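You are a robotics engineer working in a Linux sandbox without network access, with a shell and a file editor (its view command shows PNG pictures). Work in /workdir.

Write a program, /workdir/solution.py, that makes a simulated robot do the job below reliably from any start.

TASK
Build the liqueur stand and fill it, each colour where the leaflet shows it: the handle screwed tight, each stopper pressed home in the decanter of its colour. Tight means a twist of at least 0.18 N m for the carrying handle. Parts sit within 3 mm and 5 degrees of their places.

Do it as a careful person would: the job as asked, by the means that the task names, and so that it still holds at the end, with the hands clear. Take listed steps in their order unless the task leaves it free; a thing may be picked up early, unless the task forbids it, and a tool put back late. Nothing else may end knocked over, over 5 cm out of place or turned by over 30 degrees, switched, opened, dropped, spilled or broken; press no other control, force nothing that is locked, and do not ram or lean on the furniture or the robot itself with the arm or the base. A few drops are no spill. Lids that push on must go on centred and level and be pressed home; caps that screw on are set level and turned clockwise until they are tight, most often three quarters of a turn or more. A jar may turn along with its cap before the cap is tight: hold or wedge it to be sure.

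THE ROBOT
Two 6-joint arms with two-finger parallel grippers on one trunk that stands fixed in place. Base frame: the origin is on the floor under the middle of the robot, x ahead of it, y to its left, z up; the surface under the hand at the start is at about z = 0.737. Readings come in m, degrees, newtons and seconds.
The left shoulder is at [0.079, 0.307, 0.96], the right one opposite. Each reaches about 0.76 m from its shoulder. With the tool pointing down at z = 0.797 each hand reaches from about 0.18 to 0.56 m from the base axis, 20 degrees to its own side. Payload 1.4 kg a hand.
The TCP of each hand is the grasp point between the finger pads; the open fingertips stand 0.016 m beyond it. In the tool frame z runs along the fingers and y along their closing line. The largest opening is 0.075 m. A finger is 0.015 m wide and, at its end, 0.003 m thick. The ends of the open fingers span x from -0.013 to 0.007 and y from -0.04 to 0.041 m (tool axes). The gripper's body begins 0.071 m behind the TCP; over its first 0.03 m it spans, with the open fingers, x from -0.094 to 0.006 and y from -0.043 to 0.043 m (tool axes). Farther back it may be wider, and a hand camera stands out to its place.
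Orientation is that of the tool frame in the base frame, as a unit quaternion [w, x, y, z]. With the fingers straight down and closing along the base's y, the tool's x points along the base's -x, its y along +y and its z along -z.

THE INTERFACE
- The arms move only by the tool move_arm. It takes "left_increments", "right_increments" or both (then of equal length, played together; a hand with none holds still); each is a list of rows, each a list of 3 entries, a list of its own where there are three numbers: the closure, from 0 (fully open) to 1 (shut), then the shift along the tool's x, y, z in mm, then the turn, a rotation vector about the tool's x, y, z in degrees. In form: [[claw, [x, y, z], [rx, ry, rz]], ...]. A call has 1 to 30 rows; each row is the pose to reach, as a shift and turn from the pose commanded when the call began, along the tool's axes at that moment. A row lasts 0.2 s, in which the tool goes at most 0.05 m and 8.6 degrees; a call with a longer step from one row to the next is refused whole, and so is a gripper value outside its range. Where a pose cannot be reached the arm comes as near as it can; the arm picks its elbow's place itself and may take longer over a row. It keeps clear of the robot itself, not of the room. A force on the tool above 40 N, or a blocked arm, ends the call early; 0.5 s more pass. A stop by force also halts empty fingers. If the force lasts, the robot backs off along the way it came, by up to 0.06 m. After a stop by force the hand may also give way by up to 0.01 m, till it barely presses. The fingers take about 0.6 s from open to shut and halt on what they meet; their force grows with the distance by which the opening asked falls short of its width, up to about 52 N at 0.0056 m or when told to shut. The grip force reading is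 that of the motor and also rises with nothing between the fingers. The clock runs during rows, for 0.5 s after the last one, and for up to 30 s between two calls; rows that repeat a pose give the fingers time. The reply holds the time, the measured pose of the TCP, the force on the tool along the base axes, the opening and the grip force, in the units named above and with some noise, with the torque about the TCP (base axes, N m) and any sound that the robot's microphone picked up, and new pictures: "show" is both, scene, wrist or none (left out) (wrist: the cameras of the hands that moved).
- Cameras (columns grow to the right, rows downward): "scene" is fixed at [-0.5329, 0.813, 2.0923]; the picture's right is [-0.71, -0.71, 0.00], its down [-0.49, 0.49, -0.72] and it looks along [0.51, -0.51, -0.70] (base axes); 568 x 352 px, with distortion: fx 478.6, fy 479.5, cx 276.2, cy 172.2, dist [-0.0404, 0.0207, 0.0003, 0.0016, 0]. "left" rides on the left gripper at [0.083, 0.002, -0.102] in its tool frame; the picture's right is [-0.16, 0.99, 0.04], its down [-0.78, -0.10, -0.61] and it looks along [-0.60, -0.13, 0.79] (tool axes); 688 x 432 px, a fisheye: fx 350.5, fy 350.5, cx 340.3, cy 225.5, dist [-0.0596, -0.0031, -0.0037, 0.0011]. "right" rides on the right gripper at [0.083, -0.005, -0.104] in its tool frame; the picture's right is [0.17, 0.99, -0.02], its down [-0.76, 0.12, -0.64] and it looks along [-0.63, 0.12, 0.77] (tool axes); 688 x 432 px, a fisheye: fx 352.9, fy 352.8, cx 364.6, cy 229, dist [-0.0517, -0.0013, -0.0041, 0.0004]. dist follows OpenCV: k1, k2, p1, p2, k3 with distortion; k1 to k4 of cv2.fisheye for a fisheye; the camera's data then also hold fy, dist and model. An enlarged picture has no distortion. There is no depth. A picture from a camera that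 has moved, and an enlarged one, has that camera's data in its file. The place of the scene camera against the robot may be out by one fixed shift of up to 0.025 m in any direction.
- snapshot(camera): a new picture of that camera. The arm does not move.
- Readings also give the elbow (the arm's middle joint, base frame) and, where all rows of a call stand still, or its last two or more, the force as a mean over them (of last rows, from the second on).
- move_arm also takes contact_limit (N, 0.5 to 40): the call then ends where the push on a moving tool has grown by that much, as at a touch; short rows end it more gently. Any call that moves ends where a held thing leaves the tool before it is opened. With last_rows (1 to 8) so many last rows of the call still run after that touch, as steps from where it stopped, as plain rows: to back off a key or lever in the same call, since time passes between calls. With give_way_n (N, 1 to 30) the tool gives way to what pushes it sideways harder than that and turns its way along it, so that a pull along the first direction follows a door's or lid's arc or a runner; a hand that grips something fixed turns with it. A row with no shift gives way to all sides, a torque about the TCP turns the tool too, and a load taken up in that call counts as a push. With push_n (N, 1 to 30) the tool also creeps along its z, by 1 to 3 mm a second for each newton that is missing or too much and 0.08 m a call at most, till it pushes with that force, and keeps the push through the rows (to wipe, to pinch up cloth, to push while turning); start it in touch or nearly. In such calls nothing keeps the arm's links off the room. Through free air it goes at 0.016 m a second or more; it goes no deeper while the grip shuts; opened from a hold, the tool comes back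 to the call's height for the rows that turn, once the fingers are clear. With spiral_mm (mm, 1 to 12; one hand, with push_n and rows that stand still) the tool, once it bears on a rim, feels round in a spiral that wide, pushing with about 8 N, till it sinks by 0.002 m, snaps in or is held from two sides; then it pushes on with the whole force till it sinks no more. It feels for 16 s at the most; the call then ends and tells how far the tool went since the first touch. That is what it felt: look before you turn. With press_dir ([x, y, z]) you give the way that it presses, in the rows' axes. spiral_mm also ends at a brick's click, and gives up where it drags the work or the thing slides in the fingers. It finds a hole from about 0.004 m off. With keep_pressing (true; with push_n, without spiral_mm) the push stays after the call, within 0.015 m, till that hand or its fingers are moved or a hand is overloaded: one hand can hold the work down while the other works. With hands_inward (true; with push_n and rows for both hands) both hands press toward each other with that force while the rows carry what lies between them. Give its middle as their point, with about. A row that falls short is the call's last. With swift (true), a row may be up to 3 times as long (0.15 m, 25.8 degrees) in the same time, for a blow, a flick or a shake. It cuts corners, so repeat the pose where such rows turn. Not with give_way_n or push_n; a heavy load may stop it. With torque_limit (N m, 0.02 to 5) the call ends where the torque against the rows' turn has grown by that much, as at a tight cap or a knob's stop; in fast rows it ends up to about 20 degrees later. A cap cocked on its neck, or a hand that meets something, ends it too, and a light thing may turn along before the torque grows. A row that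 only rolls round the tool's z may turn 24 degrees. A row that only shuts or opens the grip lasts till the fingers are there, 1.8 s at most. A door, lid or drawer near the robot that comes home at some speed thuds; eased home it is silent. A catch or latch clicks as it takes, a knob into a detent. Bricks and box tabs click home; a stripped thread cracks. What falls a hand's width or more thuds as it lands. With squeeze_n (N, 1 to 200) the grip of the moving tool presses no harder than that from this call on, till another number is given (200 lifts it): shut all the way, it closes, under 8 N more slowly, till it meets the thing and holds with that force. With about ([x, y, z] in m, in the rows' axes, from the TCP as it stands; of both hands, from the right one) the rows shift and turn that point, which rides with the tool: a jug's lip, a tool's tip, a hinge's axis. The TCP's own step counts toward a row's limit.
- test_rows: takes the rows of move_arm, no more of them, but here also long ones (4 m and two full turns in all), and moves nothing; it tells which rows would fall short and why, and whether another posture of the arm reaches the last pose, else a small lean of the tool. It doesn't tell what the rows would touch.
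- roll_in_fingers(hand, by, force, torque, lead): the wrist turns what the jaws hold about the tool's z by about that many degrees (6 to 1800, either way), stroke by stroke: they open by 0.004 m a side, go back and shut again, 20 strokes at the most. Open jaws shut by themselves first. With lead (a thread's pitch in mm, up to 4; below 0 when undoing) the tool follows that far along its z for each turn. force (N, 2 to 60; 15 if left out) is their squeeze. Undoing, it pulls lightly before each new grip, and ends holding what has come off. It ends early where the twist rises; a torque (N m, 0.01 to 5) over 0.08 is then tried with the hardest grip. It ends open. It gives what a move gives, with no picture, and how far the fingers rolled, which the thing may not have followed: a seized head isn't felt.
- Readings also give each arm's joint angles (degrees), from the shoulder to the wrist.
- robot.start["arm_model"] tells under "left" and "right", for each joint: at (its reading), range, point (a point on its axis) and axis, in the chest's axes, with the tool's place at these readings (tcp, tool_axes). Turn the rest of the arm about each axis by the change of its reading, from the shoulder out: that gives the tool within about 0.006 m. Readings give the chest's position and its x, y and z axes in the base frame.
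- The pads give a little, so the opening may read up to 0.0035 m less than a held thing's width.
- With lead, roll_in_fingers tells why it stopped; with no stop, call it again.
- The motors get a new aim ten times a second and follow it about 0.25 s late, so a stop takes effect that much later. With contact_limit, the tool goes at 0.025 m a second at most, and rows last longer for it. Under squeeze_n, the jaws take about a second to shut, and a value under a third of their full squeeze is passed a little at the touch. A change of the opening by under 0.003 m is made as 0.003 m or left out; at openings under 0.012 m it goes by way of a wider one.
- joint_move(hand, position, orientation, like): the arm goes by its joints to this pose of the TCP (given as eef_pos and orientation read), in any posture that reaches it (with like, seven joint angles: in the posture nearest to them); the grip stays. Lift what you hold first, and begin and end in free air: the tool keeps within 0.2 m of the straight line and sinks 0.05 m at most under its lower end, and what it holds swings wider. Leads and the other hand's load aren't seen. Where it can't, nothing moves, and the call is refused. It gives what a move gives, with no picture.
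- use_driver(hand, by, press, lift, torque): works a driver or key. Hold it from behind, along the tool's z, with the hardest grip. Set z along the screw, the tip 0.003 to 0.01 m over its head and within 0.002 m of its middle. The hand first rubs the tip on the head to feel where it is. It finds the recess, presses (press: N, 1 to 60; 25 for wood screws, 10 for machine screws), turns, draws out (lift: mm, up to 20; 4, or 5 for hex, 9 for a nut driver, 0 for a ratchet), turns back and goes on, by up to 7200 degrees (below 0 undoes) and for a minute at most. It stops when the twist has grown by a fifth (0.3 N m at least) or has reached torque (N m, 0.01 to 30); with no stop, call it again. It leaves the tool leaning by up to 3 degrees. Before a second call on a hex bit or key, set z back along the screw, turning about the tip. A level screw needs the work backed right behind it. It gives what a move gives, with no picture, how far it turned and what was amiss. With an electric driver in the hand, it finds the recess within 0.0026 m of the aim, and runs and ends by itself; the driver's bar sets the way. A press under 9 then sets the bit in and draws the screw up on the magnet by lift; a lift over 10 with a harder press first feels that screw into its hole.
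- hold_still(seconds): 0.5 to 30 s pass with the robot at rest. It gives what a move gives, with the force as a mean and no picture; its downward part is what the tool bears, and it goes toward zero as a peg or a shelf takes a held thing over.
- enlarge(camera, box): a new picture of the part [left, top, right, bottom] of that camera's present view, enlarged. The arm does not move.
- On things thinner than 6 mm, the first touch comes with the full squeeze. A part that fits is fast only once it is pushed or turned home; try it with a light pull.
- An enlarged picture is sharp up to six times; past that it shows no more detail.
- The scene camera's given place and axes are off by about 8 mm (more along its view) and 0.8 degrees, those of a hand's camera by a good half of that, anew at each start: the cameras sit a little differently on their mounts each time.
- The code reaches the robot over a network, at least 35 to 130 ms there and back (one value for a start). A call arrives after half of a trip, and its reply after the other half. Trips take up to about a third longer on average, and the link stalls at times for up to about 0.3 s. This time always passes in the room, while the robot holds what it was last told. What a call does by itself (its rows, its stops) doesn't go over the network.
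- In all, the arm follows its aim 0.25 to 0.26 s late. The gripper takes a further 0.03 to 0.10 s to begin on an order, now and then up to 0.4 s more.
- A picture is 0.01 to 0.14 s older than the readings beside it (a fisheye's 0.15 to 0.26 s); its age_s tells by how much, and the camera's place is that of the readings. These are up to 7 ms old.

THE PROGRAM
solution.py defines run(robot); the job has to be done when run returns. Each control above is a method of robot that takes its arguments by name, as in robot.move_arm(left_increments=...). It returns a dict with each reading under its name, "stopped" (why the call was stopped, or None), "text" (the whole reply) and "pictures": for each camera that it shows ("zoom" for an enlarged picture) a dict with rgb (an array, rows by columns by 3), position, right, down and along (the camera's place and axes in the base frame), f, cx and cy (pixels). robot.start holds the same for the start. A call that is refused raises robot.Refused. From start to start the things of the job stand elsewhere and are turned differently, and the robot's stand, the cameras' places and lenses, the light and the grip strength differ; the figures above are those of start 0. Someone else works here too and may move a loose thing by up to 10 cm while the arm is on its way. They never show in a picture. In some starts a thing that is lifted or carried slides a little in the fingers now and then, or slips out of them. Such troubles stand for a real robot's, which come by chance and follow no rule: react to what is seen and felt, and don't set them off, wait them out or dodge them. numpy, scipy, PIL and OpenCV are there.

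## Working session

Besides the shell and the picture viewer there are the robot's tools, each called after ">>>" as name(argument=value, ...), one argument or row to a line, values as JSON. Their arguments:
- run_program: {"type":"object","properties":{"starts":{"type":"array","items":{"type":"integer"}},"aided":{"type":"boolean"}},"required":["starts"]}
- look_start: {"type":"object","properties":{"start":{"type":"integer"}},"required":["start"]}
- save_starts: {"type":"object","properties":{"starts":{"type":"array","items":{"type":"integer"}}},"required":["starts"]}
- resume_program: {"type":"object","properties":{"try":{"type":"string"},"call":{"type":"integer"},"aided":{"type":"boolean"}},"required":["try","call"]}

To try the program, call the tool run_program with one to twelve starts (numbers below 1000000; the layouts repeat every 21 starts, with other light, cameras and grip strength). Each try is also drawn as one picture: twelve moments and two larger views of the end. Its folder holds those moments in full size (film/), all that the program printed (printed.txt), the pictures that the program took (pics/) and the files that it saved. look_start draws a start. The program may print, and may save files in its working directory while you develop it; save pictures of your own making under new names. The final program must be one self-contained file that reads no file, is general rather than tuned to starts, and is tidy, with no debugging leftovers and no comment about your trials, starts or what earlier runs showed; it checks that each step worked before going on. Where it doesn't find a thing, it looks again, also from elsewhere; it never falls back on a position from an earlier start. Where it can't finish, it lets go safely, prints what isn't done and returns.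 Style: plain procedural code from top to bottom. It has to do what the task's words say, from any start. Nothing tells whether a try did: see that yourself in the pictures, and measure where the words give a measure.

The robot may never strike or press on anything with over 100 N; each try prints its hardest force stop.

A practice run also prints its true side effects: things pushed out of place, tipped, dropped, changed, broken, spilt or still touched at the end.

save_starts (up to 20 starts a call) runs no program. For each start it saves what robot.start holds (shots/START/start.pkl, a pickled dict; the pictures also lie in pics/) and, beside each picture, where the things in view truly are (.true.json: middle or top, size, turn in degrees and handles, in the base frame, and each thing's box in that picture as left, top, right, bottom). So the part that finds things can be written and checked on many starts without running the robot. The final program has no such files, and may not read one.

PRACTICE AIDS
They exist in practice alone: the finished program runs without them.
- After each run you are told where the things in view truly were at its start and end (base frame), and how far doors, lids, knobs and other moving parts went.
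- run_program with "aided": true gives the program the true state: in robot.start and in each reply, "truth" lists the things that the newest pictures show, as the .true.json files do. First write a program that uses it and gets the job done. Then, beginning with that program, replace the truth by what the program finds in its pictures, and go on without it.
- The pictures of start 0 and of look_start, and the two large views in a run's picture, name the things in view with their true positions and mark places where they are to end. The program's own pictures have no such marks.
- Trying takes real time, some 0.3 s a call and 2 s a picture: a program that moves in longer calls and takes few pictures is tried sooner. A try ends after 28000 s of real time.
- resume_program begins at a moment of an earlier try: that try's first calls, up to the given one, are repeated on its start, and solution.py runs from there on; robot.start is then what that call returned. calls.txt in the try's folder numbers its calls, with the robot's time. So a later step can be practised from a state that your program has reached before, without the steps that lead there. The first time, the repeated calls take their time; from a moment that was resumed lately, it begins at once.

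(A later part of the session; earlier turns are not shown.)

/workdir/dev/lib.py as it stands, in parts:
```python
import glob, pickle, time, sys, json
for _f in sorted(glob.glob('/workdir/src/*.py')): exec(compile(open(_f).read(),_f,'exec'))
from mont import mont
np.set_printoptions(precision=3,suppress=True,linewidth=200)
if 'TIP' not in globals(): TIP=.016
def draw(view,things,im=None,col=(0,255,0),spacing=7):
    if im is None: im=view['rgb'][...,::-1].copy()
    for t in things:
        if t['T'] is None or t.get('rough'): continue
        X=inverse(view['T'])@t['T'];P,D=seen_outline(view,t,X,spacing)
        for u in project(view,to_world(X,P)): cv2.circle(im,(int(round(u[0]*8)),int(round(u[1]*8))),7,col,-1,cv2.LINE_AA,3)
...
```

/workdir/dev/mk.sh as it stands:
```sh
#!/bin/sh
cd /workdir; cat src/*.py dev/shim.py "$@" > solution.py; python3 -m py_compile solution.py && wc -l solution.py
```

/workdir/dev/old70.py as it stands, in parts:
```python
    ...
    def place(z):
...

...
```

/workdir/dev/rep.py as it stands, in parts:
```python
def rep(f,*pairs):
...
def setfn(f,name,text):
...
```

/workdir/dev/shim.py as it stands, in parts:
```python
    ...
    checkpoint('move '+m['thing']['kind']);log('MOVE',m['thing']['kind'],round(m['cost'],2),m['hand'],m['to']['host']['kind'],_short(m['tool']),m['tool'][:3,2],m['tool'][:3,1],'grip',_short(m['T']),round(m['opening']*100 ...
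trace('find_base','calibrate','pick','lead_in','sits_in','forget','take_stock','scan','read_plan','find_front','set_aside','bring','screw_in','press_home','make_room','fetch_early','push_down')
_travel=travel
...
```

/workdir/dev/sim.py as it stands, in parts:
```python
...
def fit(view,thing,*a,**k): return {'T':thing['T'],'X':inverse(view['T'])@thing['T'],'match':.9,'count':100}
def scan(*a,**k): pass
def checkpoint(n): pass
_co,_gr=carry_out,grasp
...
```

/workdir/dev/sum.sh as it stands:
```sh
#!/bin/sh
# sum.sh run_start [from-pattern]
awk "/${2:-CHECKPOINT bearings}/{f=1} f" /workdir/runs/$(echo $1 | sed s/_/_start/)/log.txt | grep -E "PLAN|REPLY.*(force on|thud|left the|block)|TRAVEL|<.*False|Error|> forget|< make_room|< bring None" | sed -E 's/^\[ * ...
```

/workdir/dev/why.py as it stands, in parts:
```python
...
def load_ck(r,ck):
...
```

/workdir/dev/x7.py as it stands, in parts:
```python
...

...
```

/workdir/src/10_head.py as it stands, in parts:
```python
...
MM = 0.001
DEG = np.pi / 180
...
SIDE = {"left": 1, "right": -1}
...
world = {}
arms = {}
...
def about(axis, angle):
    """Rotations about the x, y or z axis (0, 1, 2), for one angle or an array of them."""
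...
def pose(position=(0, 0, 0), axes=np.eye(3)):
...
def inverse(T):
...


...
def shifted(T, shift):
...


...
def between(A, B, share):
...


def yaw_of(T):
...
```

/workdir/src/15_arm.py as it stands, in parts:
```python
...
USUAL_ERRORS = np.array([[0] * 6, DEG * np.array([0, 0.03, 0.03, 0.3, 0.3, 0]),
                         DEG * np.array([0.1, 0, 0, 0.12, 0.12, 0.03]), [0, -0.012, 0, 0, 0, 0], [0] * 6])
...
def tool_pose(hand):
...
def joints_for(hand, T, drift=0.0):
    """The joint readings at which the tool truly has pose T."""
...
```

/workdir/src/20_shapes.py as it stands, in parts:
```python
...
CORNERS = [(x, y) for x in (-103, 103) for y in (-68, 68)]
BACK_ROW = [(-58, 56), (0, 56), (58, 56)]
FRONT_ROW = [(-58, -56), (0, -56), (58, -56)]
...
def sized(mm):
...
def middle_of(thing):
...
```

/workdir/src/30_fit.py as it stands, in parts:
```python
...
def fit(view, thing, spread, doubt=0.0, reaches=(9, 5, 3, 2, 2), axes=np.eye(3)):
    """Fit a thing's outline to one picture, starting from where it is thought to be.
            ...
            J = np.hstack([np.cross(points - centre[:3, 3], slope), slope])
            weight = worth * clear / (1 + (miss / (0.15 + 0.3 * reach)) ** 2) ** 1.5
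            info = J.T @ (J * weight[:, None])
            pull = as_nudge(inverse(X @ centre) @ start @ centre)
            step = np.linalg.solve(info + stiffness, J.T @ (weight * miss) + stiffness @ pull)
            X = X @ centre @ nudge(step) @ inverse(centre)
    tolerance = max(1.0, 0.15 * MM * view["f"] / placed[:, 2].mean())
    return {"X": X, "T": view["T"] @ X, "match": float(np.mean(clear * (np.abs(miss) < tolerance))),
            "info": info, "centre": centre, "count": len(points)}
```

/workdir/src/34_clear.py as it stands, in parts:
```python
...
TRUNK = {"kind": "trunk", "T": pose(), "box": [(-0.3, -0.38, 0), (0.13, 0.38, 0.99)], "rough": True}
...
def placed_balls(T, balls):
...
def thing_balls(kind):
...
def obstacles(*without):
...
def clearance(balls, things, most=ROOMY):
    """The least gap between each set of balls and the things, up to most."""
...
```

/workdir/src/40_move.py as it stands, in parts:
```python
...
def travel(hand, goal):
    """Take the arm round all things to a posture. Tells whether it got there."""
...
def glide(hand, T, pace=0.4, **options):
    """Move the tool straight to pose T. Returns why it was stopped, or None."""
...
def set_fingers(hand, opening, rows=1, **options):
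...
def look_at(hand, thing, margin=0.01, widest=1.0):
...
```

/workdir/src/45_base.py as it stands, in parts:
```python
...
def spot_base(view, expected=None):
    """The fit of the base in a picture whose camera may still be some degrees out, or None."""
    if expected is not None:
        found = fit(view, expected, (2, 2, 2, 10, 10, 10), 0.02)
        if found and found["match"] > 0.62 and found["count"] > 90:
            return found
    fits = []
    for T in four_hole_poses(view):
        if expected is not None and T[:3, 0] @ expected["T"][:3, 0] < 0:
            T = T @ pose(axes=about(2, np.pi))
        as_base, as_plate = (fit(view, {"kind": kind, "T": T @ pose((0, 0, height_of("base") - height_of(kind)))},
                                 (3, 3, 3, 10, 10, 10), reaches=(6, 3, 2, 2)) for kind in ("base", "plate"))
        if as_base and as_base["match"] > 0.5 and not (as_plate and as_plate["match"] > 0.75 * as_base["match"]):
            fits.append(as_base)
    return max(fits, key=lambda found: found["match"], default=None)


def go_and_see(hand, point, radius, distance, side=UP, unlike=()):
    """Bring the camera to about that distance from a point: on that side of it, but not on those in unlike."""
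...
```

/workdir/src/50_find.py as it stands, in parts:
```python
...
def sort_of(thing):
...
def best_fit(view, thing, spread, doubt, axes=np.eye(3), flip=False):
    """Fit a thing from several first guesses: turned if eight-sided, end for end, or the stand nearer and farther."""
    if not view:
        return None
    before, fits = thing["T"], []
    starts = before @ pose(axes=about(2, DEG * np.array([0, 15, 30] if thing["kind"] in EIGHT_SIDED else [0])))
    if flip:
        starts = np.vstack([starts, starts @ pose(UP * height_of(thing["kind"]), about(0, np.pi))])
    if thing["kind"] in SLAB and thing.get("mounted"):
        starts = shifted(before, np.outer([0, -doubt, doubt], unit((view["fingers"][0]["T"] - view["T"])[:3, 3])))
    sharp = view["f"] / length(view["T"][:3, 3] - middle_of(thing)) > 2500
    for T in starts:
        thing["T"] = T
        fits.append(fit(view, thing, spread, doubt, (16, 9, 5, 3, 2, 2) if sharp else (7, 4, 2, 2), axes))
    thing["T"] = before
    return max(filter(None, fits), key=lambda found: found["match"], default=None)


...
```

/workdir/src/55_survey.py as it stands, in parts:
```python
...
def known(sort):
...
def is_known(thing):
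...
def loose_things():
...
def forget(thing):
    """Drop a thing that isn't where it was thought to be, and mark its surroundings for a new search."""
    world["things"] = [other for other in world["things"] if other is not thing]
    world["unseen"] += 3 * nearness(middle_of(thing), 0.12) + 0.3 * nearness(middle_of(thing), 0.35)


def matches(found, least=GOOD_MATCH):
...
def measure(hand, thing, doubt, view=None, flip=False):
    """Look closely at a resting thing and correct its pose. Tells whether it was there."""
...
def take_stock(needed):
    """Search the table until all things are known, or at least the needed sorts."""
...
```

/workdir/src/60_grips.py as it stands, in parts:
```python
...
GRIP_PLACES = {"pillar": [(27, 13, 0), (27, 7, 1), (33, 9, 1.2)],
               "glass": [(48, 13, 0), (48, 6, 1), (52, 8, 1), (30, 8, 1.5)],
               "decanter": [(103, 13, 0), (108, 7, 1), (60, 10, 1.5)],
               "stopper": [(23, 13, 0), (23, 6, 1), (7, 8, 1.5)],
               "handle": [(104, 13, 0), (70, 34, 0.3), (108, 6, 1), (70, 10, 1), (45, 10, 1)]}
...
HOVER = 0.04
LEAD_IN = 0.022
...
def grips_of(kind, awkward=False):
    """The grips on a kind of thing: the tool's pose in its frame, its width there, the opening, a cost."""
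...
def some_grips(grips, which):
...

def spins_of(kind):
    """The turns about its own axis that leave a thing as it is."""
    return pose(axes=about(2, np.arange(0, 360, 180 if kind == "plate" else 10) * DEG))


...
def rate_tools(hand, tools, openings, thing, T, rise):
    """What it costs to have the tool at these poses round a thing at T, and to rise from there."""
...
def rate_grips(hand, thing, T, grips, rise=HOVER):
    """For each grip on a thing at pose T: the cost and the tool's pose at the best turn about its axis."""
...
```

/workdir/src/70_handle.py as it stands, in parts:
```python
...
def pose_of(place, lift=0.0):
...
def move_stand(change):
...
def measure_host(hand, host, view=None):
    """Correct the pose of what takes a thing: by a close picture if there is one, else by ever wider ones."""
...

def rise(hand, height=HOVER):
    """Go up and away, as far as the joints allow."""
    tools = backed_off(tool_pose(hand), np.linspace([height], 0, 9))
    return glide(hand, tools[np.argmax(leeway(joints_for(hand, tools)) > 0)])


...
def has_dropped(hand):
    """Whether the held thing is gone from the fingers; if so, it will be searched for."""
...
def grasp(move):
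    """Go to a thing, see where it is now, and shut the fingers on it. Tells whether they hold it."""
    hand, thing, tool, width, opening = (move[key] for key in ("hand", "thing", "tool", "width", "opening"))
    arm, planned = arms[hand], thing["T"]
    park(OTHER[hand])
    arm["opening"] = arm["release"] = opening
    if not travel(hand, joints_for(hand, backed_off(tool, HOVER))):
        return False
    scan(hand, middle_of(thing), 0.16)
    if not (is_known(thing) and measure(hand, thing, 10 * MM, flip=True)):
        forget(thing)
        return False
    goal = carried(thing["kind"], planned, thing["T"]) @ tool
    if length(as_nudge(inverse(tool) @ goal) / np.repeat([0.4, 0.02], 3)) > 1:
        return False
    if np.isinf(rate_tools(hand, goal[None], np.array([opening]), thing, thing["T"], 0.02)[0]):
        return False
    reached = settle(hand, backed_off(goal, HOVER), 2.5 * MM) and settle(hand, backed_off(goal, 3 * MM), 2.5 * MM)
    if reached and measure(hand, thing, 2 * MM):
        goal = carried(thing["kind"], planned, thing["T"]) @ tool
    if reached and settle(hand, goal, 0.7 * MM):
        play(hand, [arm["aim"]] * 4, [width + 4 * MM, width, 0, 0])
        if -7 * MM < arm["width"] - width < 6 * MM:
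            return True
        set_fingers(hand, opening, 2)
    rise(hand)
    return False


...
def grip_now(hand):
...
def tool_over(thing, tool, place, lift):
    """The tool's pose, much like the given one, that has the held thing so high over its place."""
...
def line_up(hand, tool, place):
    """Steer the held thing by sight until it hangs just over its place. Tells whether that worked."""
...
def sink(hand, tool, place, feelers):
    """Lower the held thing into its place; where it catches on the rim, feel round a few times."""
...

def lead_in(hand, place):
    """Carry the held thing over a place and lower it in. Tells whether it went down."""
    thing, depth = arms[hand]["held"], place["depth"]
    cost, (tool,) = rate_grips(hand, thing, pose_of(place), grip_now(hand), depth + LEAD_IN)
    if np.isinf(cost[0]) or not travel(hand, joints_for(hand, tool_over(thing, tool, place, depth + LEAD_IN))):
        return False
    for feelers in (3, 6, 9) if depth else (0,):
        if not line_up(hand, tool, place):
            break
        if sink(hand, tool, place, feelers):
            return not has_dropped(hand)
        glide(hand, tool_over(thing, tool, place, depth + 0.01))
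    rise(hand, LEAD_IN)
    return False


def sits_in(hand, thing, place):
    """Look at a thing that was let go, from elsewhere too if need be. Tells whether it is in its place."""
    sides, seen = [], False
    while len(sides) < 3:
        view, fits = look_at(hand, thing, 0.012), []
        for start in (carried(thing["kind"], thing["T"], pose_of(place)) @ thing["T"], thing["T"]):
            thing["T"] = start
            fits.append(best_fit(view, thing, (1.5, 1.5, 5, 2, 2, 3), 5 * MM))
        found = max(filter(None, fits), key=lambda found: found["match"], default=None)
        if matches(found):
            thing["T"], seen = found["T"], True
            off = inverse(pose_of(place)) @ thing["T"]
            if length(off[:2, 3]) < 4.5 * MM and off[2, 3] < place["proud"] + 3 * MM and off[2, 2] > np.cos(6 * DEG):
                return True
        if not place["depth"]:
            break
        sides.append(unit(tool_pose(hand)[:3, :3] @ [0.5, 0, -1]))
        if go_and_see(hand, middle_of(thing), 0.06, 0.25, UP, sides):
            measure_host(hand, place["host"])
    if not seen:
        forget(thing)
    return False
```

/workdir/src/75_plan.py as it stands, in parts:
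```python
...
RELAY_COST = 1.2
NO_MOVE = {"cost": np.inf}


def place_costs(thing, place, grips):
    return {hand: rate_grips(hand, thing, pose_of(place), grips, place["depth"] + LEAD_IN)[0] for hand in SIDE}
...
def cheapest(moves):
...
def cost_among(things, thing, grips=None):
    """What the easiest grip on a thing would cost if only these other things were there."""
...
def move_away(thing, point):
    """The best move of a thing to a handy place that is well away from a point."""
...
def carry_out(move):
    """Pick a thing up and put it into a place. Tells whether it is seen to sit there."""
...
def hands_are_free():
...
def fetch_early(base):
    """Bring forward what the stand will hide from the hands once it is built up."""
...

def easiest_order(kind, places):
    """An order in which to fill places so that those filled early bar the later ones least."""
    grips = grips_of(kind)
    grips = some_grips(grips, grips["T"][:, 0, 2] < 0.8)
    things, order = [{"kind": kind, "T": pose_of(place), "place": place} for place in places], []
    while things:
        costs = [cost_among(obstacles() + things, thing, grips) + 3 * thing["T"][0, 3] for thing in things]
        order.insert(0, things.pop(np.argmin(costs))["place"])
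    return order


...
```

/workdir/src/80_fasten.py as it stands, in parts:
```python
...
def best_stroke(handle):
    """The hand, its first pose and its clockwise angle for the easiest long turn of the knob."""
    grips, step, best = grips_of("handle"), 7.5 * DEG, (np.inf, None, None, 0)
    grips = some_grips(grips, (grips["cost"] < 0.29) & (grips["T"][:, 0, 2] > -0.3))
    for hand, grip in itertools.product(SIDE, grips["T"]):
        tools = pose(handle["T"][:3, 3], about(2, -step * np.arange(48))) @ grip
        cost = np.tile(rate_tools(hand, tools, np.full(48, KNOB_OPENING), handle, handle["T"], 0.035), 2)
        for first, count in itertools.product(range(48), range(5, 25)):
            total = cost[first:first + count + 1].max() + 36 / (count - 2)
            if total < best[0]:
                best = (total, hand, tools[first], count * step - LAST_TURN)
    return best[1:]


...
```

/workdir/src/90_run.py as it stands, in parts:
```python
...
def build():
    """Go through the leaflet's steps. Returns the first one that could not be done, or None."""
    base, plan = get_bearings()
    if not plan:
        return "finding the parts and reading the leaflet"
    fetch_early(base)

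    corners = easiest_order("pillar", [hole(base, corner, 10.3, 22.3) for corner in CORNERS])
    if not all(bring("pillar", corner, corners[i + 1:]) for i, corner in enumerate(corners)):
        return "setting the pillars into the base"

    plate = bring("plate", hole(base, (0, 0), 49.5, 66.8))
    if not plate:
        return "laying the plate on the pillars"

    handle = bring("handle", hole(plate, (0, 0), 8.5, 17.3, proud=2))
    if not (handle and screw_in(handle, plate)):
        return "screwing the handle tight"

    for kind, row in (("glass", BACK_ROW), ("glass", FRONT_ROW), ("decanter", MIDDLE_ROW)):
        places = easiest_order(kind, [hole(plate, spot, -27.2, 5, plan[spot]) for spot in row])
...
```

```bash
cd /workdir/dev; cat > h2.py <<'E'
from why import *
load_ck('024_109',603);world['scale']=float(sys.argv[2])
for h in SIDE: arms[h]['errors']=USUAL_ERRORS
if sys.argv[1]=='t':
    BODY_BALLS=np.array([(x,y,-77,10) for x in np.linspace(-88,0,6) for y in np.linspace(-37,37,6) if x in(-88,0) or abs(y)==37]+[(x,y,-92,22) for x in(-74,-44,-14) for y in(-23,0,23)]
    + [(-44, 0, z, 35) for z in (-105, -130, -155, -180)] + [(-84, 0, -100, 20)]+ [(x, 0, -125, 16) for x in (0, 20, 40, 60)])
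G=grips_of('glass');G=some_grips(G,(G['T'][:,0,2]>-.3)&(G['T'][:,2,2]<.1))
def cost(x,y,yaw):
    B=pose((x,y,world['table']),about(2,yaw*DEG))
    at=lambda k,s,z:{'kind':k,'T':B@pose(sized([*s,z]))}
    th=[TRUNK,{'kind':'base','T':B},at('plate',(0,0),49.5),at('handle',(0,0),54.5)]+[at('pillar',c,10.3) for c in CORNERS]
    out=[]
    for row,other in((BACK_ROW,FRONT_ROW),(FRONT_ROW,BACK_ROW)):
        out.append(cost_among(th+[at('glass',s,22.3) for s in other],at('glass',row[1],22.3),G))
    return max(out)
for yaw in(90,75,60,45,20):
    print('yaw',yaw)
    for y in(0,.06,.15,.3,-.06,-.15):
        print(' y',y,[round(float(cost(x,y,yaw)),1) for x in(.5,.53,.56,.59,.62,.65)])
E
(OMP_NUM_THREADS=1 python3 h2.py o 1 > /tmp/a.txt & OMP_NUM_THREADS=1 python3 h2.py t 1 > /tmp/b.txt; wait); paste /tmp/a.txt /tmp/b.txt | expand -t 50
```

```text
yaw 90                                            yaw 90
 y 0 [1.2, 1.2, 2.9, 3.6, inf, inf]                y 0 [1.2, 1.2, 2.9, 3.6, inf, inf]
 y 0.06 [1.2, 1.2, 2.9, 3.1, inf, inf]             y 0.06 [1.2, 1.2, 2.9, 3.1, inf, inf]
 y 0.15 [0.9, 1.6, 3.1, inf, inf, inf]             y 0.15 [0.9, 1.6, 3.1, inf, inf, inf]
 y 0.3 [0.8, 1.1, inf, inf, inf, inf]              y 0.3 [0.8, 1.1, inf, inf, inf, inf]
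 y -0.06 [1.2, 1.2, 2.9, 3.1, inf, inf]            y -0.06 [1.2, 1.2, 2.9, 3.1, inf, inf]
 y -0.15 [0.9, 1.6, 3.1, inf, inf, inf]            y -0.15 [0.9, 1.6, 3.1, inf, inf, inf]
yaw 75                                            yaw 75
 y 0 [1.1, 1.1, 1.1, 1.1, 2.9, inf]                y 0 [1.1, 1.1, 1.1, 1.1, 2.9, inf]
 y 0.06 [1.1, 1.1, 1.1, 1.3, 3.2, inf]             y 0.06 [1.1, 1.1, 1.1, 1.3, 3.2, inf]
 y 0.15 [0.9, 1.1, 2.5, inf, inf, inf]             y 0.15 [0.9, 1.1, 2.5, inf, inf, inf]
 y 0.3 [0.8, 1.0, 3.1, 3.1, inf, inf]              y 0.3 [0.8, 1.0, 3.1, 3.1, inf, inf]
 y -0.06 [1.1, 1.1, 1.2, 1.2, 2.9, 3.7]            y -0.06 [1.1, 1.1, 1.2, 1.2, 2.9, 3.7]
 y -0.15 [0.8, 1.2, 1.3, 1.3, 2.9, 3.9]            y -0.15 [0.8, 1.2, 1.3, 1.3, 2.9, 3.9]
yaw 60                                            yaw 60
 y 0 [1.0, 1.1, 1.1, 1.1, 1.1, 1.2]                y 0 [1.0, 1.1, 1.1, 1.1, 1.1, 1.2]
 y 0.06 [1.1, 1.1, 1.1, 1.1, 1.1, 3.0]             y 0.06 [1.1, 1.1, 1.1, 1.1, 1.1, 3.0]
 y 0.15 [0.9, 1.1, 1.1, 1.2, 3.9, inf]             y 0.15 [0.9, 1.1, 1.1, 1.2, 3.9, inf]
 y 0.3 [0.8, 0.8, 1.3, 1.3, 1.3, 2.9]              y 0.3 [0.8, 0.8, 1.3, 1.3, 1.3, 2.9]
 y -0.06 [0.9, 1.1, 1.1, 1.1, 1.1, 1.1]            y -0.06 [0.9, 1.1, 1.1, 1.1, 1.1, 1.1]
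 y -0.15 [0.8, 0.9, 1.1, 1.1, 1.1, 1.1]            y -0.15 [0.8, 0.9, 1.1, 1.1, 1.1, 1.1]
yaw 45                                            yaw 45
 y 0 [1.0, 1.0, 1.0, 1.1, 1.1, 1.1]                y 0 [1.0, 1.0, 1.0, 1.1, 1.1, 1.1]
 y 0.06 [1.0, 1.0, 1.1, 1.1, 1.1, 1.1]             y 0.06 [1.0, 1.0, 1.1, 1.1, 1.1, 1.1]
 y 0.15 [0.9, 1.1, 1.1, 1.1, 1.2, 3.1]             y 0.15 [0.9, 1.1, 1.1, 1.1, 1.2, 3.1]
 y 0.3 [0.7, 0.8, 1.1, 1.1, 1.1, 1.1]              y 0.3 [0.7, 0.8, 1.1, 1.1, 1.1, 1.1]
 y -0.06 [0.8, 1.0, 1.0, 1.1, 1.1, 1.1]            y -0.06 [0.8, 1.0, 1.0, 1.1, 1.1, 1.1]
 y -0.15 [0.7, 0.8, 1.1, 1.1, 1.1, 1.1]            y -0.15 [0.7, 0.8, 1.1, 1.1, 1.1, 1.1]
yaw 20                                            yaw 20
 y 0 [0.8, 1.0, 1.0, 1.0, 1.0, 1.1]                y 0 [0.8, 1.0, 1.0, 1.0, 1.0, 1.1]
 y 0.06 [1.0, 1.0, 1.0, 1.0, 1.0, 1.1]             y 0.06 [1.0, 1.0, 1.0, 1.0, 1.0, 1.1]
 y 0.15 [0.7, 0.9, 1.0, 1.1, 1.1, 1.1]             y 0.15 [0.7, 0.9, 1.0, 1.1, 1.1, 1.1]
 y 0.3 [0.7, 0.7, 0.9, 1.0, 1.0, 1.1]              y 0.3 [0.7, 0.7, 0.9, 1.0, 1.0, 1.1]
 y -0.06 [0.8, 0.9, 1.0, 1.0, 1.0, 1.0]            y -0.06 [0.8, 0.9, 1.0, 1.0, 1.0, 1.0]
 y -0.15 [0.7, 0.8, 0.8, 1.0, 1.0, 1.0]            y -0.15 [0.7, 0.8, 0.8, 1.0, 1.0, 1.0]
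```

```bash
cd /workdir/dev; sed -i 's/^    BODY_BALLS=/    import lib;lib.BODY_BALLS=/; s/for yaw in(90,75,60,45,20)/for yaw in(90,75)/' h2.py; (OMP_NUM_THREADS=1 python3 h2.py t 0.94 > /tmp/a.txt & OMP_NUM_THREADS=1 python3 h2.py t 1 > /tmp/b.txt; wait); paste /tmp/a.txt /tmp/b.txt | expand -t 50
```

```text
yaw 90                                            yaw 90
 y 0 [1.3, 1.3, 2.9, 3.1, inf, inf]                y 0 [1.2, 1.2, 2.9, 3.6, inf, inf]
 y 0.06 [1.3, 1.3, 2.9, 2.9, inf, inf]             y 0.06 [1.2, 1.2, 2.9, 3.1, inf, inf]
 y 0.15 [1.1, 1.5, 3.0, 4.0, inf, inf]             y 0.15 [1.2, 1.6, 3.1, inf, inf, inf]
 y 0.3 [0.9, 1.2, inf, inf, inf, inf]              y 0.3 [1.0, 1.4, inf, inf, inf, inf]
 y -0.06 [1.3, 1.3, 2.9, 2.9, inf, inf]            y -0.06 [1.2, 1.2, 2.9, 3.1, inf, inf]
 y -0.15 [1.1, 1.5, 3.0, 4.0, inf, inf]            y -0.15 [1.2, 1.6, 3.1, inf, inf, inf]
yaw 75                                            yaw 75
 y 0 [1.2, 1.2, 1.2, 1.2, 2.8, inf]                y 0 [1.1, 1.1, 1.1, 1.1, 2.9, inf]
 y 0.06 [1.2, 1.2, 1.2, 1.4, 3.0, inf]             y 0.06 [1.1, 1.1, 1.1, 1.3, 3.2, inf]
 y 0.15 [1.1, 1.2, 1.9, inf, inf, inf]             y 0.15 [1.1, 1.1, 2.5, inf, inf, inf]
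 y 0.3 [0.9, 1.2, 3.0, 3.0, inf, inf]              y 0.3 [0.8, 1.3, 3.1, 3.1, inf, inf]
 y -0.06 [1.2, 1.3, 1.3, 1.3, 2.1, 3.2]            y -0.06 [1.1, 1.1, 1.2, 1.2, 2.9, 3.7]
 y -0.15 [0.9, 1.1, 1.4, 1.4, 2.9, 3.2]            y -0.15 [0.8, 1.2, 1.3, 1.3, 2.9, 3.9]
```

View /workdir/v/layout.png

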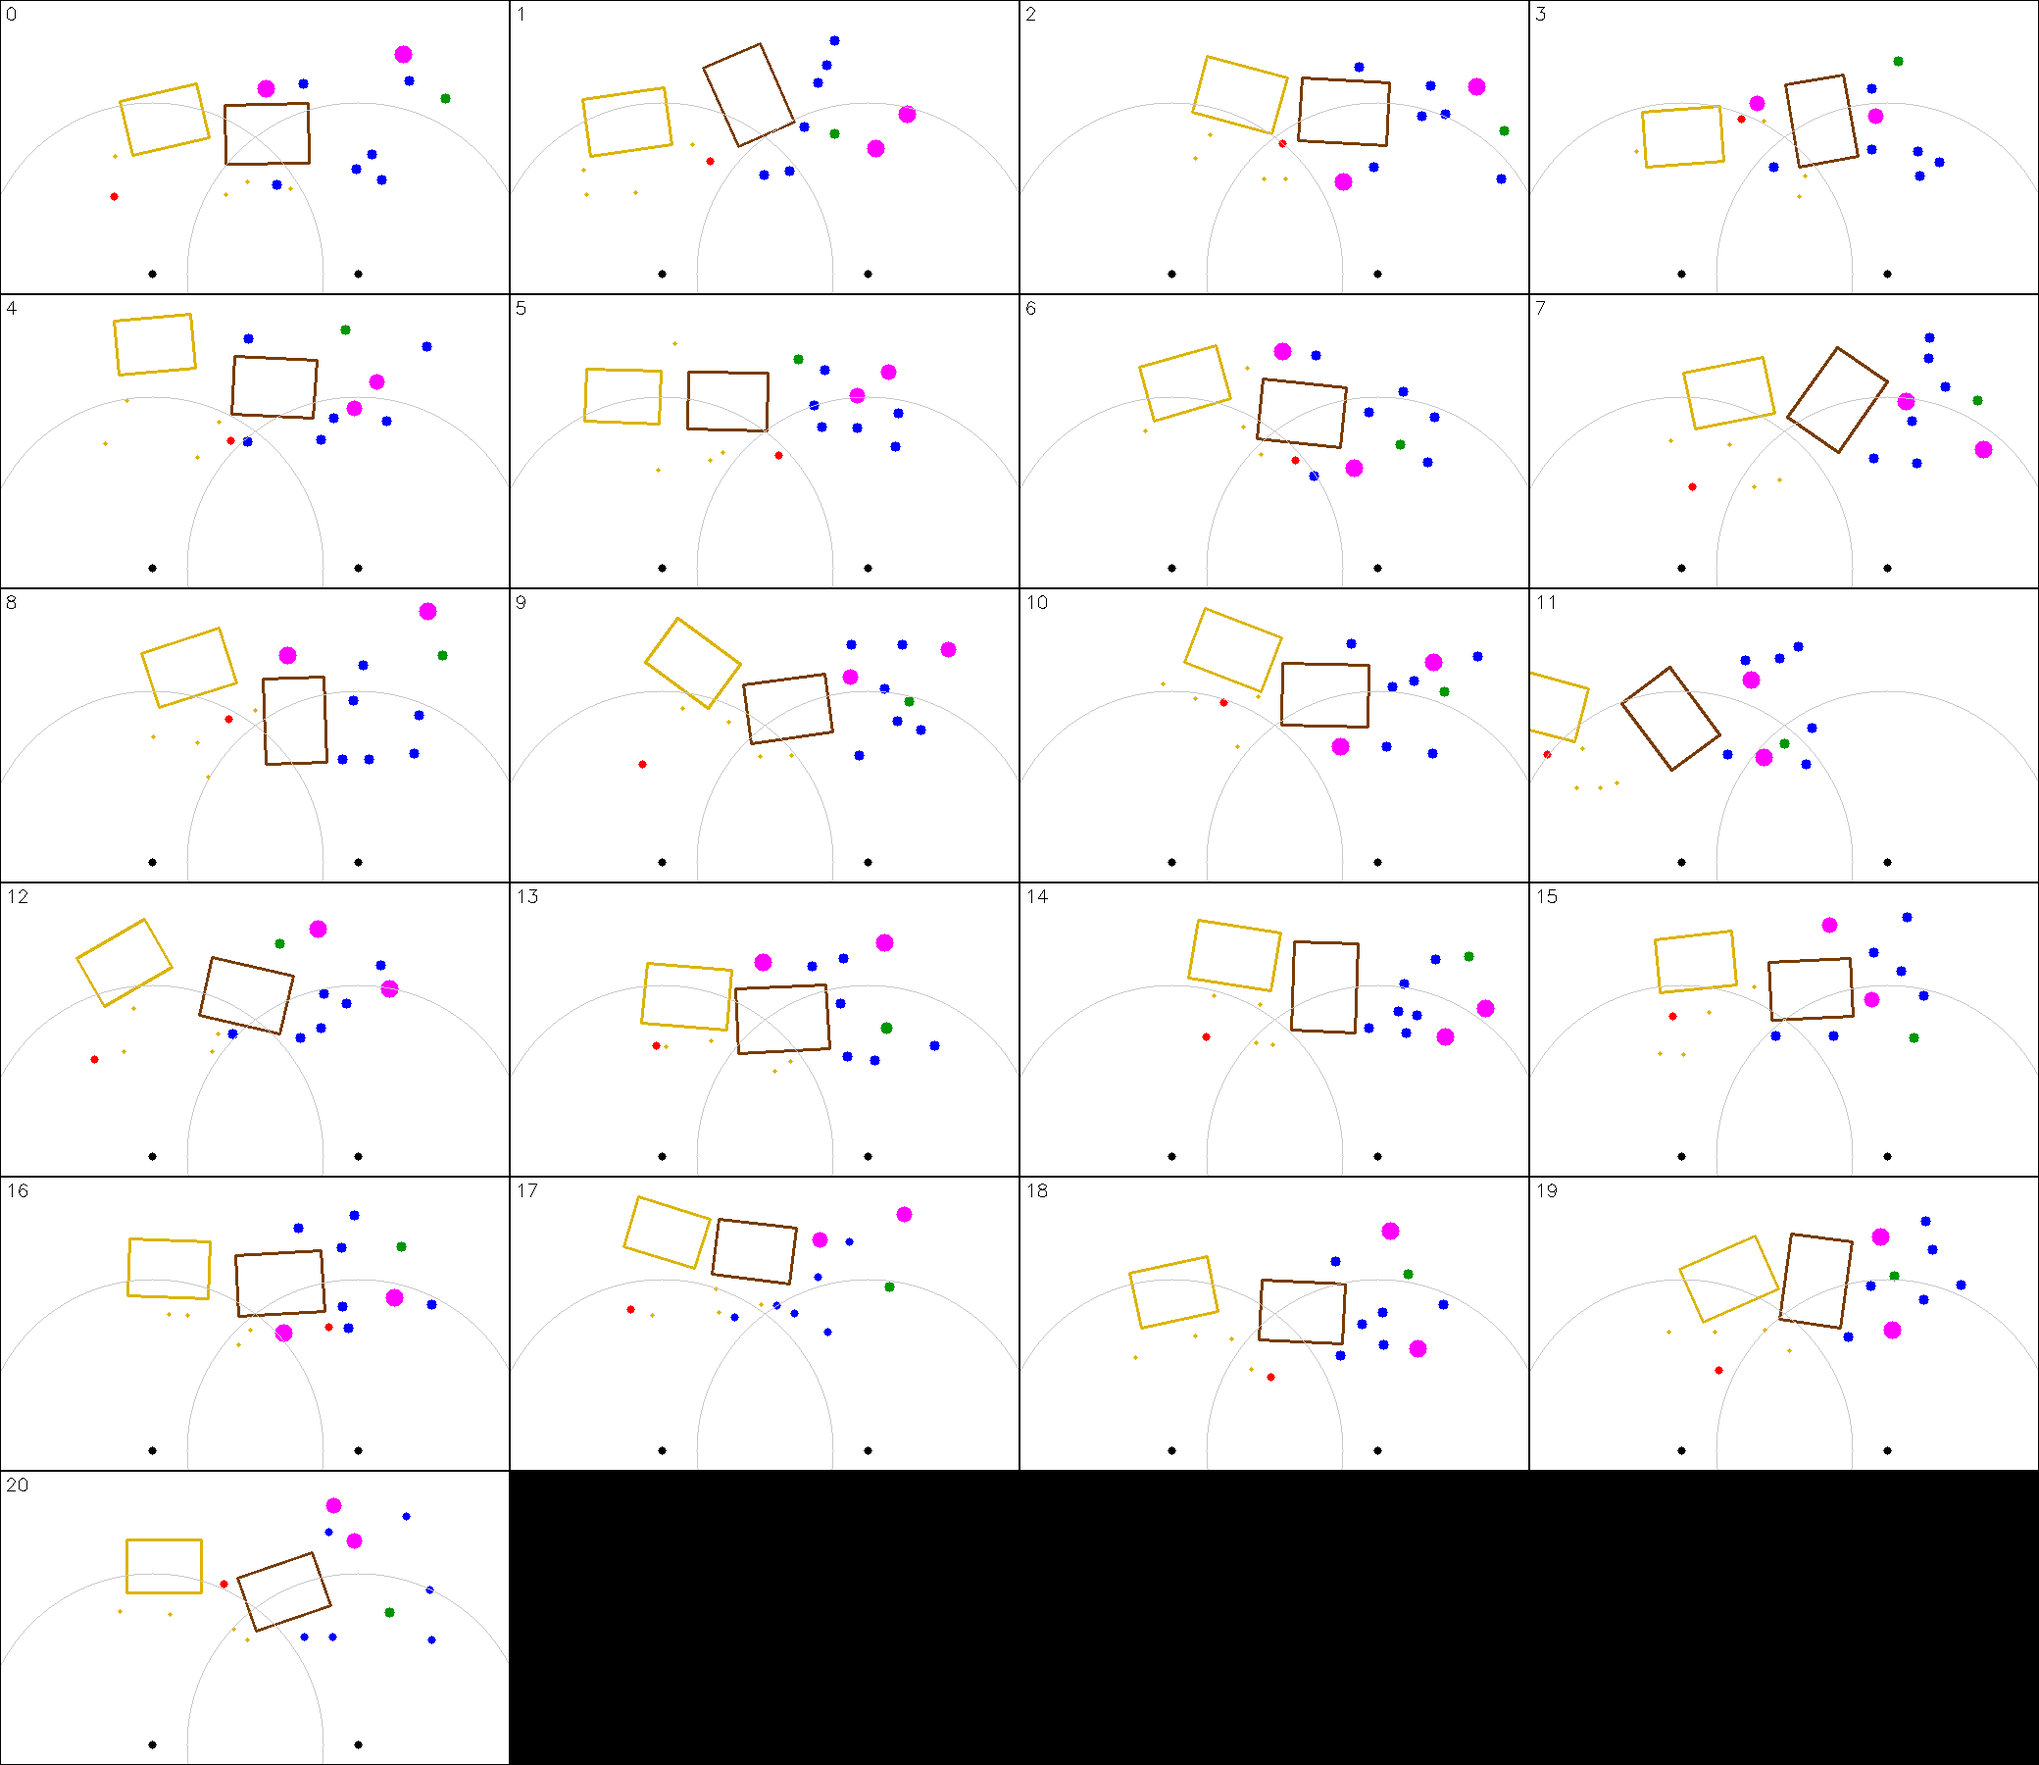

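```bash
cd /workdir/dev; cat rep.py; cat > /tmp/e.py <<'E'
from rep import *
rep('60_grips.py','''               "stopper": [(23, 13, 0)''','''               "post": [(40, 13, 0)],
               "stopper": [(23, 13, 0)''')
rep('55_survey.py','if other is not thing]\n    world["unseen"] +=','if other is not thing or other["kind"] == "base"]\n    world["unseen"] +=')
rep('70_handle.py','''def rise(hand''','''def find_stand_again(hand):
    """Search widely for a stand that someone may have moved."""
    part = [thing for thing in known("base") + known("plate") if thing.get("mounted")][-1]
    view = go_and_see(hand, middle_of(part), 0.12, 0.4) and look_at(hand, part, 0.1)
    starts = part["T"] @ pose(axes=about(2, np.arange(-32, 33, 4) * DEG)) if view else []
    found = best_of(fit(view, dict(part, T=T), (0.3, 0.3, 5, 100, 100, 2), 0.11) for T in starts)
    if matches(found):
        move_stand(found["T"] @ inverse(part["T"]))


def rise(hand''',
'''    if not (is_known(thing) and measure(hand, thing, 10 * MM, flip=True)):''',
'''    if not (measure_host(hand, thing) if thing.get("mounted") else is_known(thing) and measure(hand, thing, 10 * MM, flip=True)):''',
'''        found = max(filter(None, fits), key=lambda found: found["match"], default=None)''','''        found = best_of(fits)''')
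rep('50_find.py','''    return max(filter(None, fits), key=lambda found: found["match"], default=None)''','''    return best_of(fits)''')
rep('45_base.py','''    return max(fits, key=lambda found: found["match"], default=None)''','''    return best_of(fits)''')
rep('30_fit.py','''"centre": centre, "count": len(points)}
''','''"centre": centre, "count": len(points)}


def best_of(fits):
    return max(filter(None, fits), key=lambda found: found["match"], default=None)
''')
setfn('70_handle.py','lead_in','''def lead_in(hand, place):
    """Carry the held thing over a place and lower it in. Tells whether it went down."""
    thing, depth = arms[hand]["held"], place["depth"]
    for feelers in (3, 6, 9) if depth else (0,):
        cost, (tool,) = rate_grips(hand, thing, pose_of(place), grip_now(hand), depth + LEAD_IN)
        above = tool_over(thing, tool, place, depth + LEAD_IN)
        if np.isinf(cost[0]) or not travel(hand, joints_for(hand, above)):
            break
        lined_up = line_up(hand, tool, place)
        if lined_up and sink(hand, tool, place, feelers) and not has_dropped(hand):
            return True
        rise(hand, above[2, 3] - tool_pose(hand)[2, 3])
        if has_dropped(hand):
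            break
        if depth and not lined_up:
            find_stand_again(hand)
    return False
''')
rep('75_plan.py','''def easiest_order(''','''def filling_cost(T):
    """How hard it would be to put in the glasses next to the handle, with the base at pose T."""
    parts = [{"kind": kind, "T": T @ pose(sized([0, y, z]))}
             for kind, y, z in (("plate", 0, 49.5), ("handle", 0, 54.5), ("glass", 56, 22.3), ("glass", -56, 22.3))]
    return max(cost_among(parts, glass, plain_grips("glass")) for glass in parts[2:])


def handier_pose(base, first):
    """The best pose of the base close to its first one, and the loose things that are in its way there."""
    others, options = [thing for thing in obstacles() if not thing.get("mounted")], []
    for shift, angle in itertools.product(BASE_SHIFTS, BASE_TURNS):
        T = shifted(first, shift) @ pose(axes=about(2, angle))
        swept = placed_balls(between(base["T"], T, np.linspace(0, 1, 5)), thing_balls("base"))
        gaps = [clearance(swept, [other]) for other in others]
        barring = [other for other, gap in zip(others, gaps) if gap.min() < min(0, gap[0] - 2 * MM)]
        if all(other["kind"] in GRIP_PLACES for other in barring):
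            options.append((0.8 + 0.25 * len(barring) + 0.2 * abs(angle), T, barring))
    best = (filling_cost(base["T"]), None, [])
    for bother, T, barring in sorted(options, key=lambda option: option[0]):
        if bother + 1 < best[0]:
            best = min(best, (bother + filling_cost(shifted(T, (0.01, 0, 0))), T, barring), key=lambda option: option[0])
    return best[1:]


def slide_base(base, goal):
    """Take the base by its post and slide it over the table to a pose."""
    grips, moves = plain_grips("post"), []
    tools = base["T"] @ spins_of("post") @ grips["T"][:, None]
    for hand in SIDE:
        cost = sum(rate_tools(hand, T @ inverse(base["T"]) @ tools.reshape(-1, 4, 4), np.repeat(grips["opening"], tools.shape[1]),
                              base, T, HOVER) for T in (base["T"], goal)).reshape(tools.shape[:2]) + grips["cost"][:, None]
        best = np.unravel_index(cost.argmin(), cost.shape)
        moves.append(dict(some_grips(grips, best[0]), cost=cost[best], hand=hand, thing=base, tool=tools[best]))
    move = cheapest(moves)
    if np.isfinite(move["cost"]) and grasp(move):
        hand, before = move["hand"], tool_pose(move["hand"])
        glide(hand, goal @ inverse(base["T"]) @ before, 0.15)
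        set_fingers(hand, move["opening"], 2)
        move_stand(tool_pose(hand) @ inverse(before))
        rise(hand)
        find_stand_again(hand)


def draw_base_nearer(base):
    """Shift the base a little if it stands so that the handle would bar the way to a glass's place."""
    first = base["T"]
    for _ in range(7):
        goal, barring = handier_pose(base, first)
        move = cheapest(move_away(thing, middle_of(base)) for thing in barring)
        if goal is None or not hands_are_free() or (barring and np.isinf(move["cost"])):
            break
        if barring:
            carry_out(move)
        else:
            slide_base(base, goal)
        take_stock([])


def easiest_order(''',
'''    grips = grips_of(kind)
    grips = some_grips(grips, grips["T"][:, 0, 2] < 0.8)
''','''    grips = plain_grips(kind)
''',
'''NO_MOVE = {"cost": np.inf}
''','''NO_MOVE = {"cost": np.inf}
BASE_SHIFTS = [(0, 0, 0)] + [about(2, angle * DEG) @ [-far, 0, 0] for far in (0.02, 0.038) for angle in (-80, -40, 0, 40, 80)]
BASE_TURNS = np.arange(-24, 25, 8) * DEG
''')
rep('60_grips.py','''def spins_of(''','''def plain_grips(kind):
    """The usual grips on an upright thing: from above or from the side, with the camera below."""
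    grips = grips_of(kind)
    return some_grips(grips, (grips["T"][:, 0, 2] > -0.3) & (grips["T"][:, 2, 2] < 0.1))


def spins_of(''')
rep('80_fasten.py','''    grips, step, best = grips_of("handle"), 7.5 * DEG, (np.inf, None, None, 0)
    grips = some_grips(grips, (grips["cost"] < 0.29) & (grips["T"][:, 0, 2] > -0.3))
    for hand, grip in itertools.product(SIDE, grips["T"]):''','''    grips, step, best = plain_grips("handle"), 7.5 * DEG, (np.inf, None, None, 0)
    for hand, grip in itertools.product(SIDE, grips["T"][grips["cost"] < 0.29]):''')
rep('90_run.py','''        return "setting the pillars into the base"
''','''        return "setting the pillars into the base"
    draw_base_nearer(base)
    fetch_early(base)
''')
E
PYTHONPATH=.:$PYTHONPATH python3 /tmp/e.py; ./mk.sh dev/x7.py; grep -l "CHECKPOINT bearings" ../runs/*/log.txt | sed 's/.*runs.//; s/.log.txt//' | tr '\n' ' '
```

```text
def rep(f,*pairs):
    f='/workdir/src/'+f if '/' not in f else f
    s=open(f).read()
    for a,b in zip(pairs[::2],pairs[1::2]):
        assert s.count(a)==1,(s.count(a),a)
        s=s.replace(a,b)
    open(f,'w').write(s)
def setfn(f,name,text):
    import re
    f='/workdir/src/'+f if '/' not in f else f
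    s=open(f).read()
    m=re.search(r'^def '+name+r'\(.*?(?=^\S|\Z)',s,re.S|re.M) if False else None
    i=s.index('\ndef '+name+'(')+1
    m=re.search(r'\n\n\n(?=\S|\Z)',s[i:])
    j=i+m.end() if m else len(s)
    open(f,'w').write(s[:i]+(text.strip('\n')+'\n\n\n' if text.strip() else '')+s[j:])
2349 solution.py
015_start0 015_start13 015_start16 015_start3 015_start7 015_start8 016_start0 016_start13 016_start3 016_start8 024_start105 024_start106 024_start108 024_start109 024_start112 024_start113 024_start118 024_start121 
```

```bash
cd /workdir/dev; python3 - <<'E'
from rep import *
rep('/workdir/dev/sim.py','def scan(*a,**k): pass','''def scan(*a,**k): pass
def find_stand_again(h): b=known('base')[0]['T'];print('SLID',(b[:2,3]*1000).round(),round(yaw_of(b)/DEG),end=' | ')''')
rep('/workdir/dev/shim.py',"'fetch_early',","'fetch_early','handier_pose','slide_base','find_stand_again',")
rep('/workdir/dev/sum.sh',"|< make_room","|< make_room|> slide_base|> find_stand")
E
./mk.sh dev/x7.py; (OMP_NUM_THREADS=1 timeout 550 python3 sim.py 024_109 > /tmp/s1.txt 2>&1 &  OMP_NUM_THREADS=1 timeout 550 python3 sim.py 024_121  > /tmp/s2.txt 2>&1; wait); cat /tmp/s1.txt /tmp/s2.txt | tail -20
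```

```text
2349 solution.py
024_109 pil 1.5 | pil 1.4 | pil 1.0 | pil 1.5 | SLID [582. -12.] -108 | pla 2.4 | han>t 6.9 | han 0.9 | gla 1.3 | gla 1.3 | Not done: putting each glass in its place, and all that follows it.
clock 443 cpu 32 /tmp/sim6490
024_121 sto>t 10.2 | pil 1.3 | pil 1.1 | pil 0.9 | pil 1.4 | SLID [540. -63.] 100 | pla 1.2 | han 1.5 | gla 1.0 | gla 1.4 | gla 1.5 | gla 3.6 | gla 1.1 | gla 1.3 | dec 0.5 | dec 0.5 | sto 1.6 | sto 1.3 | The stand is built and filled.
clock 696 cpu 30 /tmp/sim6489
```

```bash
cd /workdir/dev; grep -E "PLAN|handier|fetch_early|make_room" /tmp/sim6490/log.txt | tail -n +5| cut -c1-200;  grep -E "handier" /tmp/sim6489/log.txt | cut -c1-200
```

```text
[ 147   50.0     4]  PLAN pillar 1.01 left direct [417.62 442.18 779.85] [ 0.03 -0.12 -0.99] to [525.8   52.84 755.69] cpu 0
[ 160   74.0     4]  PLAN pillar 1.49 left direct [540.82 377.29 777.53] [ 0.55  0.44 -0.71] to [ 518.59 -147.87  755.69] cpu 0
[ 173   96.2     4] > handier_pose base [588.45 -49.89 745.65]
[ 173   96.2     8] < handier_pose ([581.85 -12.47 745.65],()) cpu 3.9
[ 182  117.0     9] > handier_pose base [588.45 -49.89 745.65]
[ 182  117.0     9] < handier_pose (None,()) cpu 0.2
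[ 182  117.0     9] > fetch_early base
[ 182  117.0    12] < fetch_early None cpu 3.3
[ 182  117.0    12]  PLAN plate 2.42 left direct [674.54 322.52 775.85] [ 0.49 -0.41 -0.77] to [581.61 -12.11 793.87] cpu 0
[ 197  144.6    16]  PLAN handle 6.85 right RELAY table [ 750.97 -244.41  767.66] [ 0.71 -0.11 -0.7 ] to [ 453.51 -259.57  761.25] cpu 4
[ 211  174.4    17]  PLAN handle 0.9 right direct [ 426.01 -362.21  767.59] [ 0.16  0.59 -0.79] to [581.61 -12.11 802.15] cpu 0
[ 294  384.6    18]  PLAN glass 1.25 right direct [ 433.6  -184.46  798.73] [ 0.45 -0.41 -0.79] to [529.67   4.7  767.35] cpu 0
[ 308  409.8    18]  PLAN glass 1.26 right direct [ 488.81 -379.33  798.81] [ 0.52  0.31 -0.79] to [547.08  58.49 767.35] cpu 0
[ 324  437.2    32]  PLAN glass inf None direct None  to [512.26 -49.1  767.35] cpu 13
[ 324  437.2    32]  > make_room glassblue
[ 324  437.2    32]  < make_room dict cpu 0.5
[ 169  132.6    18] > handier_pose base [554.88 -75.47 738.36]
[ 169  132.6    19] < handier_pose ([539.56 -62.61 738.36],()) cpu 1.8
[ 179  153.2    20] > handier_pose base [554.88 -75.47 738.36]
[ 179  153.2    20] < handier_pose (None,()) cpu 0.2
```

```bash
cd /workdir/dev; cat > h1.py <<'E'
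from why import *
load_ck('024_109',121)
base=known('base')[0];g=[t for t in known('glass') if t['T'][0,3]>.7 and t['T'][1,3]>0][0]
for T in (base['T'],pose((.582,-.012,base['T'][2,3]),about(2,-108*DEG))):
    base['T']=T
    stand = [{"kind": "stand", "T": T, "box": sized([(-x, -y, 0), (x, y, z)])} for x, y, z in ((115, 81, 56), (73, 71, 79), (81, 26, 95), (67, 16, 175))]
    fixed=obstacles(*[t for t in loose_things() if sort_of(t) != "rack"])
    pil=[{'kind':'pillar','T':T@pose(sized([*c,10.3]))} for c in CORNERS]
    print([(round(cost_among(o,g),2),round(cost_among(o,g,grips_of('glass')),2)) for o in(fixed,fixed+pil,fixed+stand)])
E
python3 h1.py
```

```text
[(np.float64(2.17), np.float64(2.17)), (np.float64(2.17), np.float64(2.17)), (np.float64(3.66), np.float64(3.73))]
[(inf, inf), (inf, inf), (inf, inf)]
```

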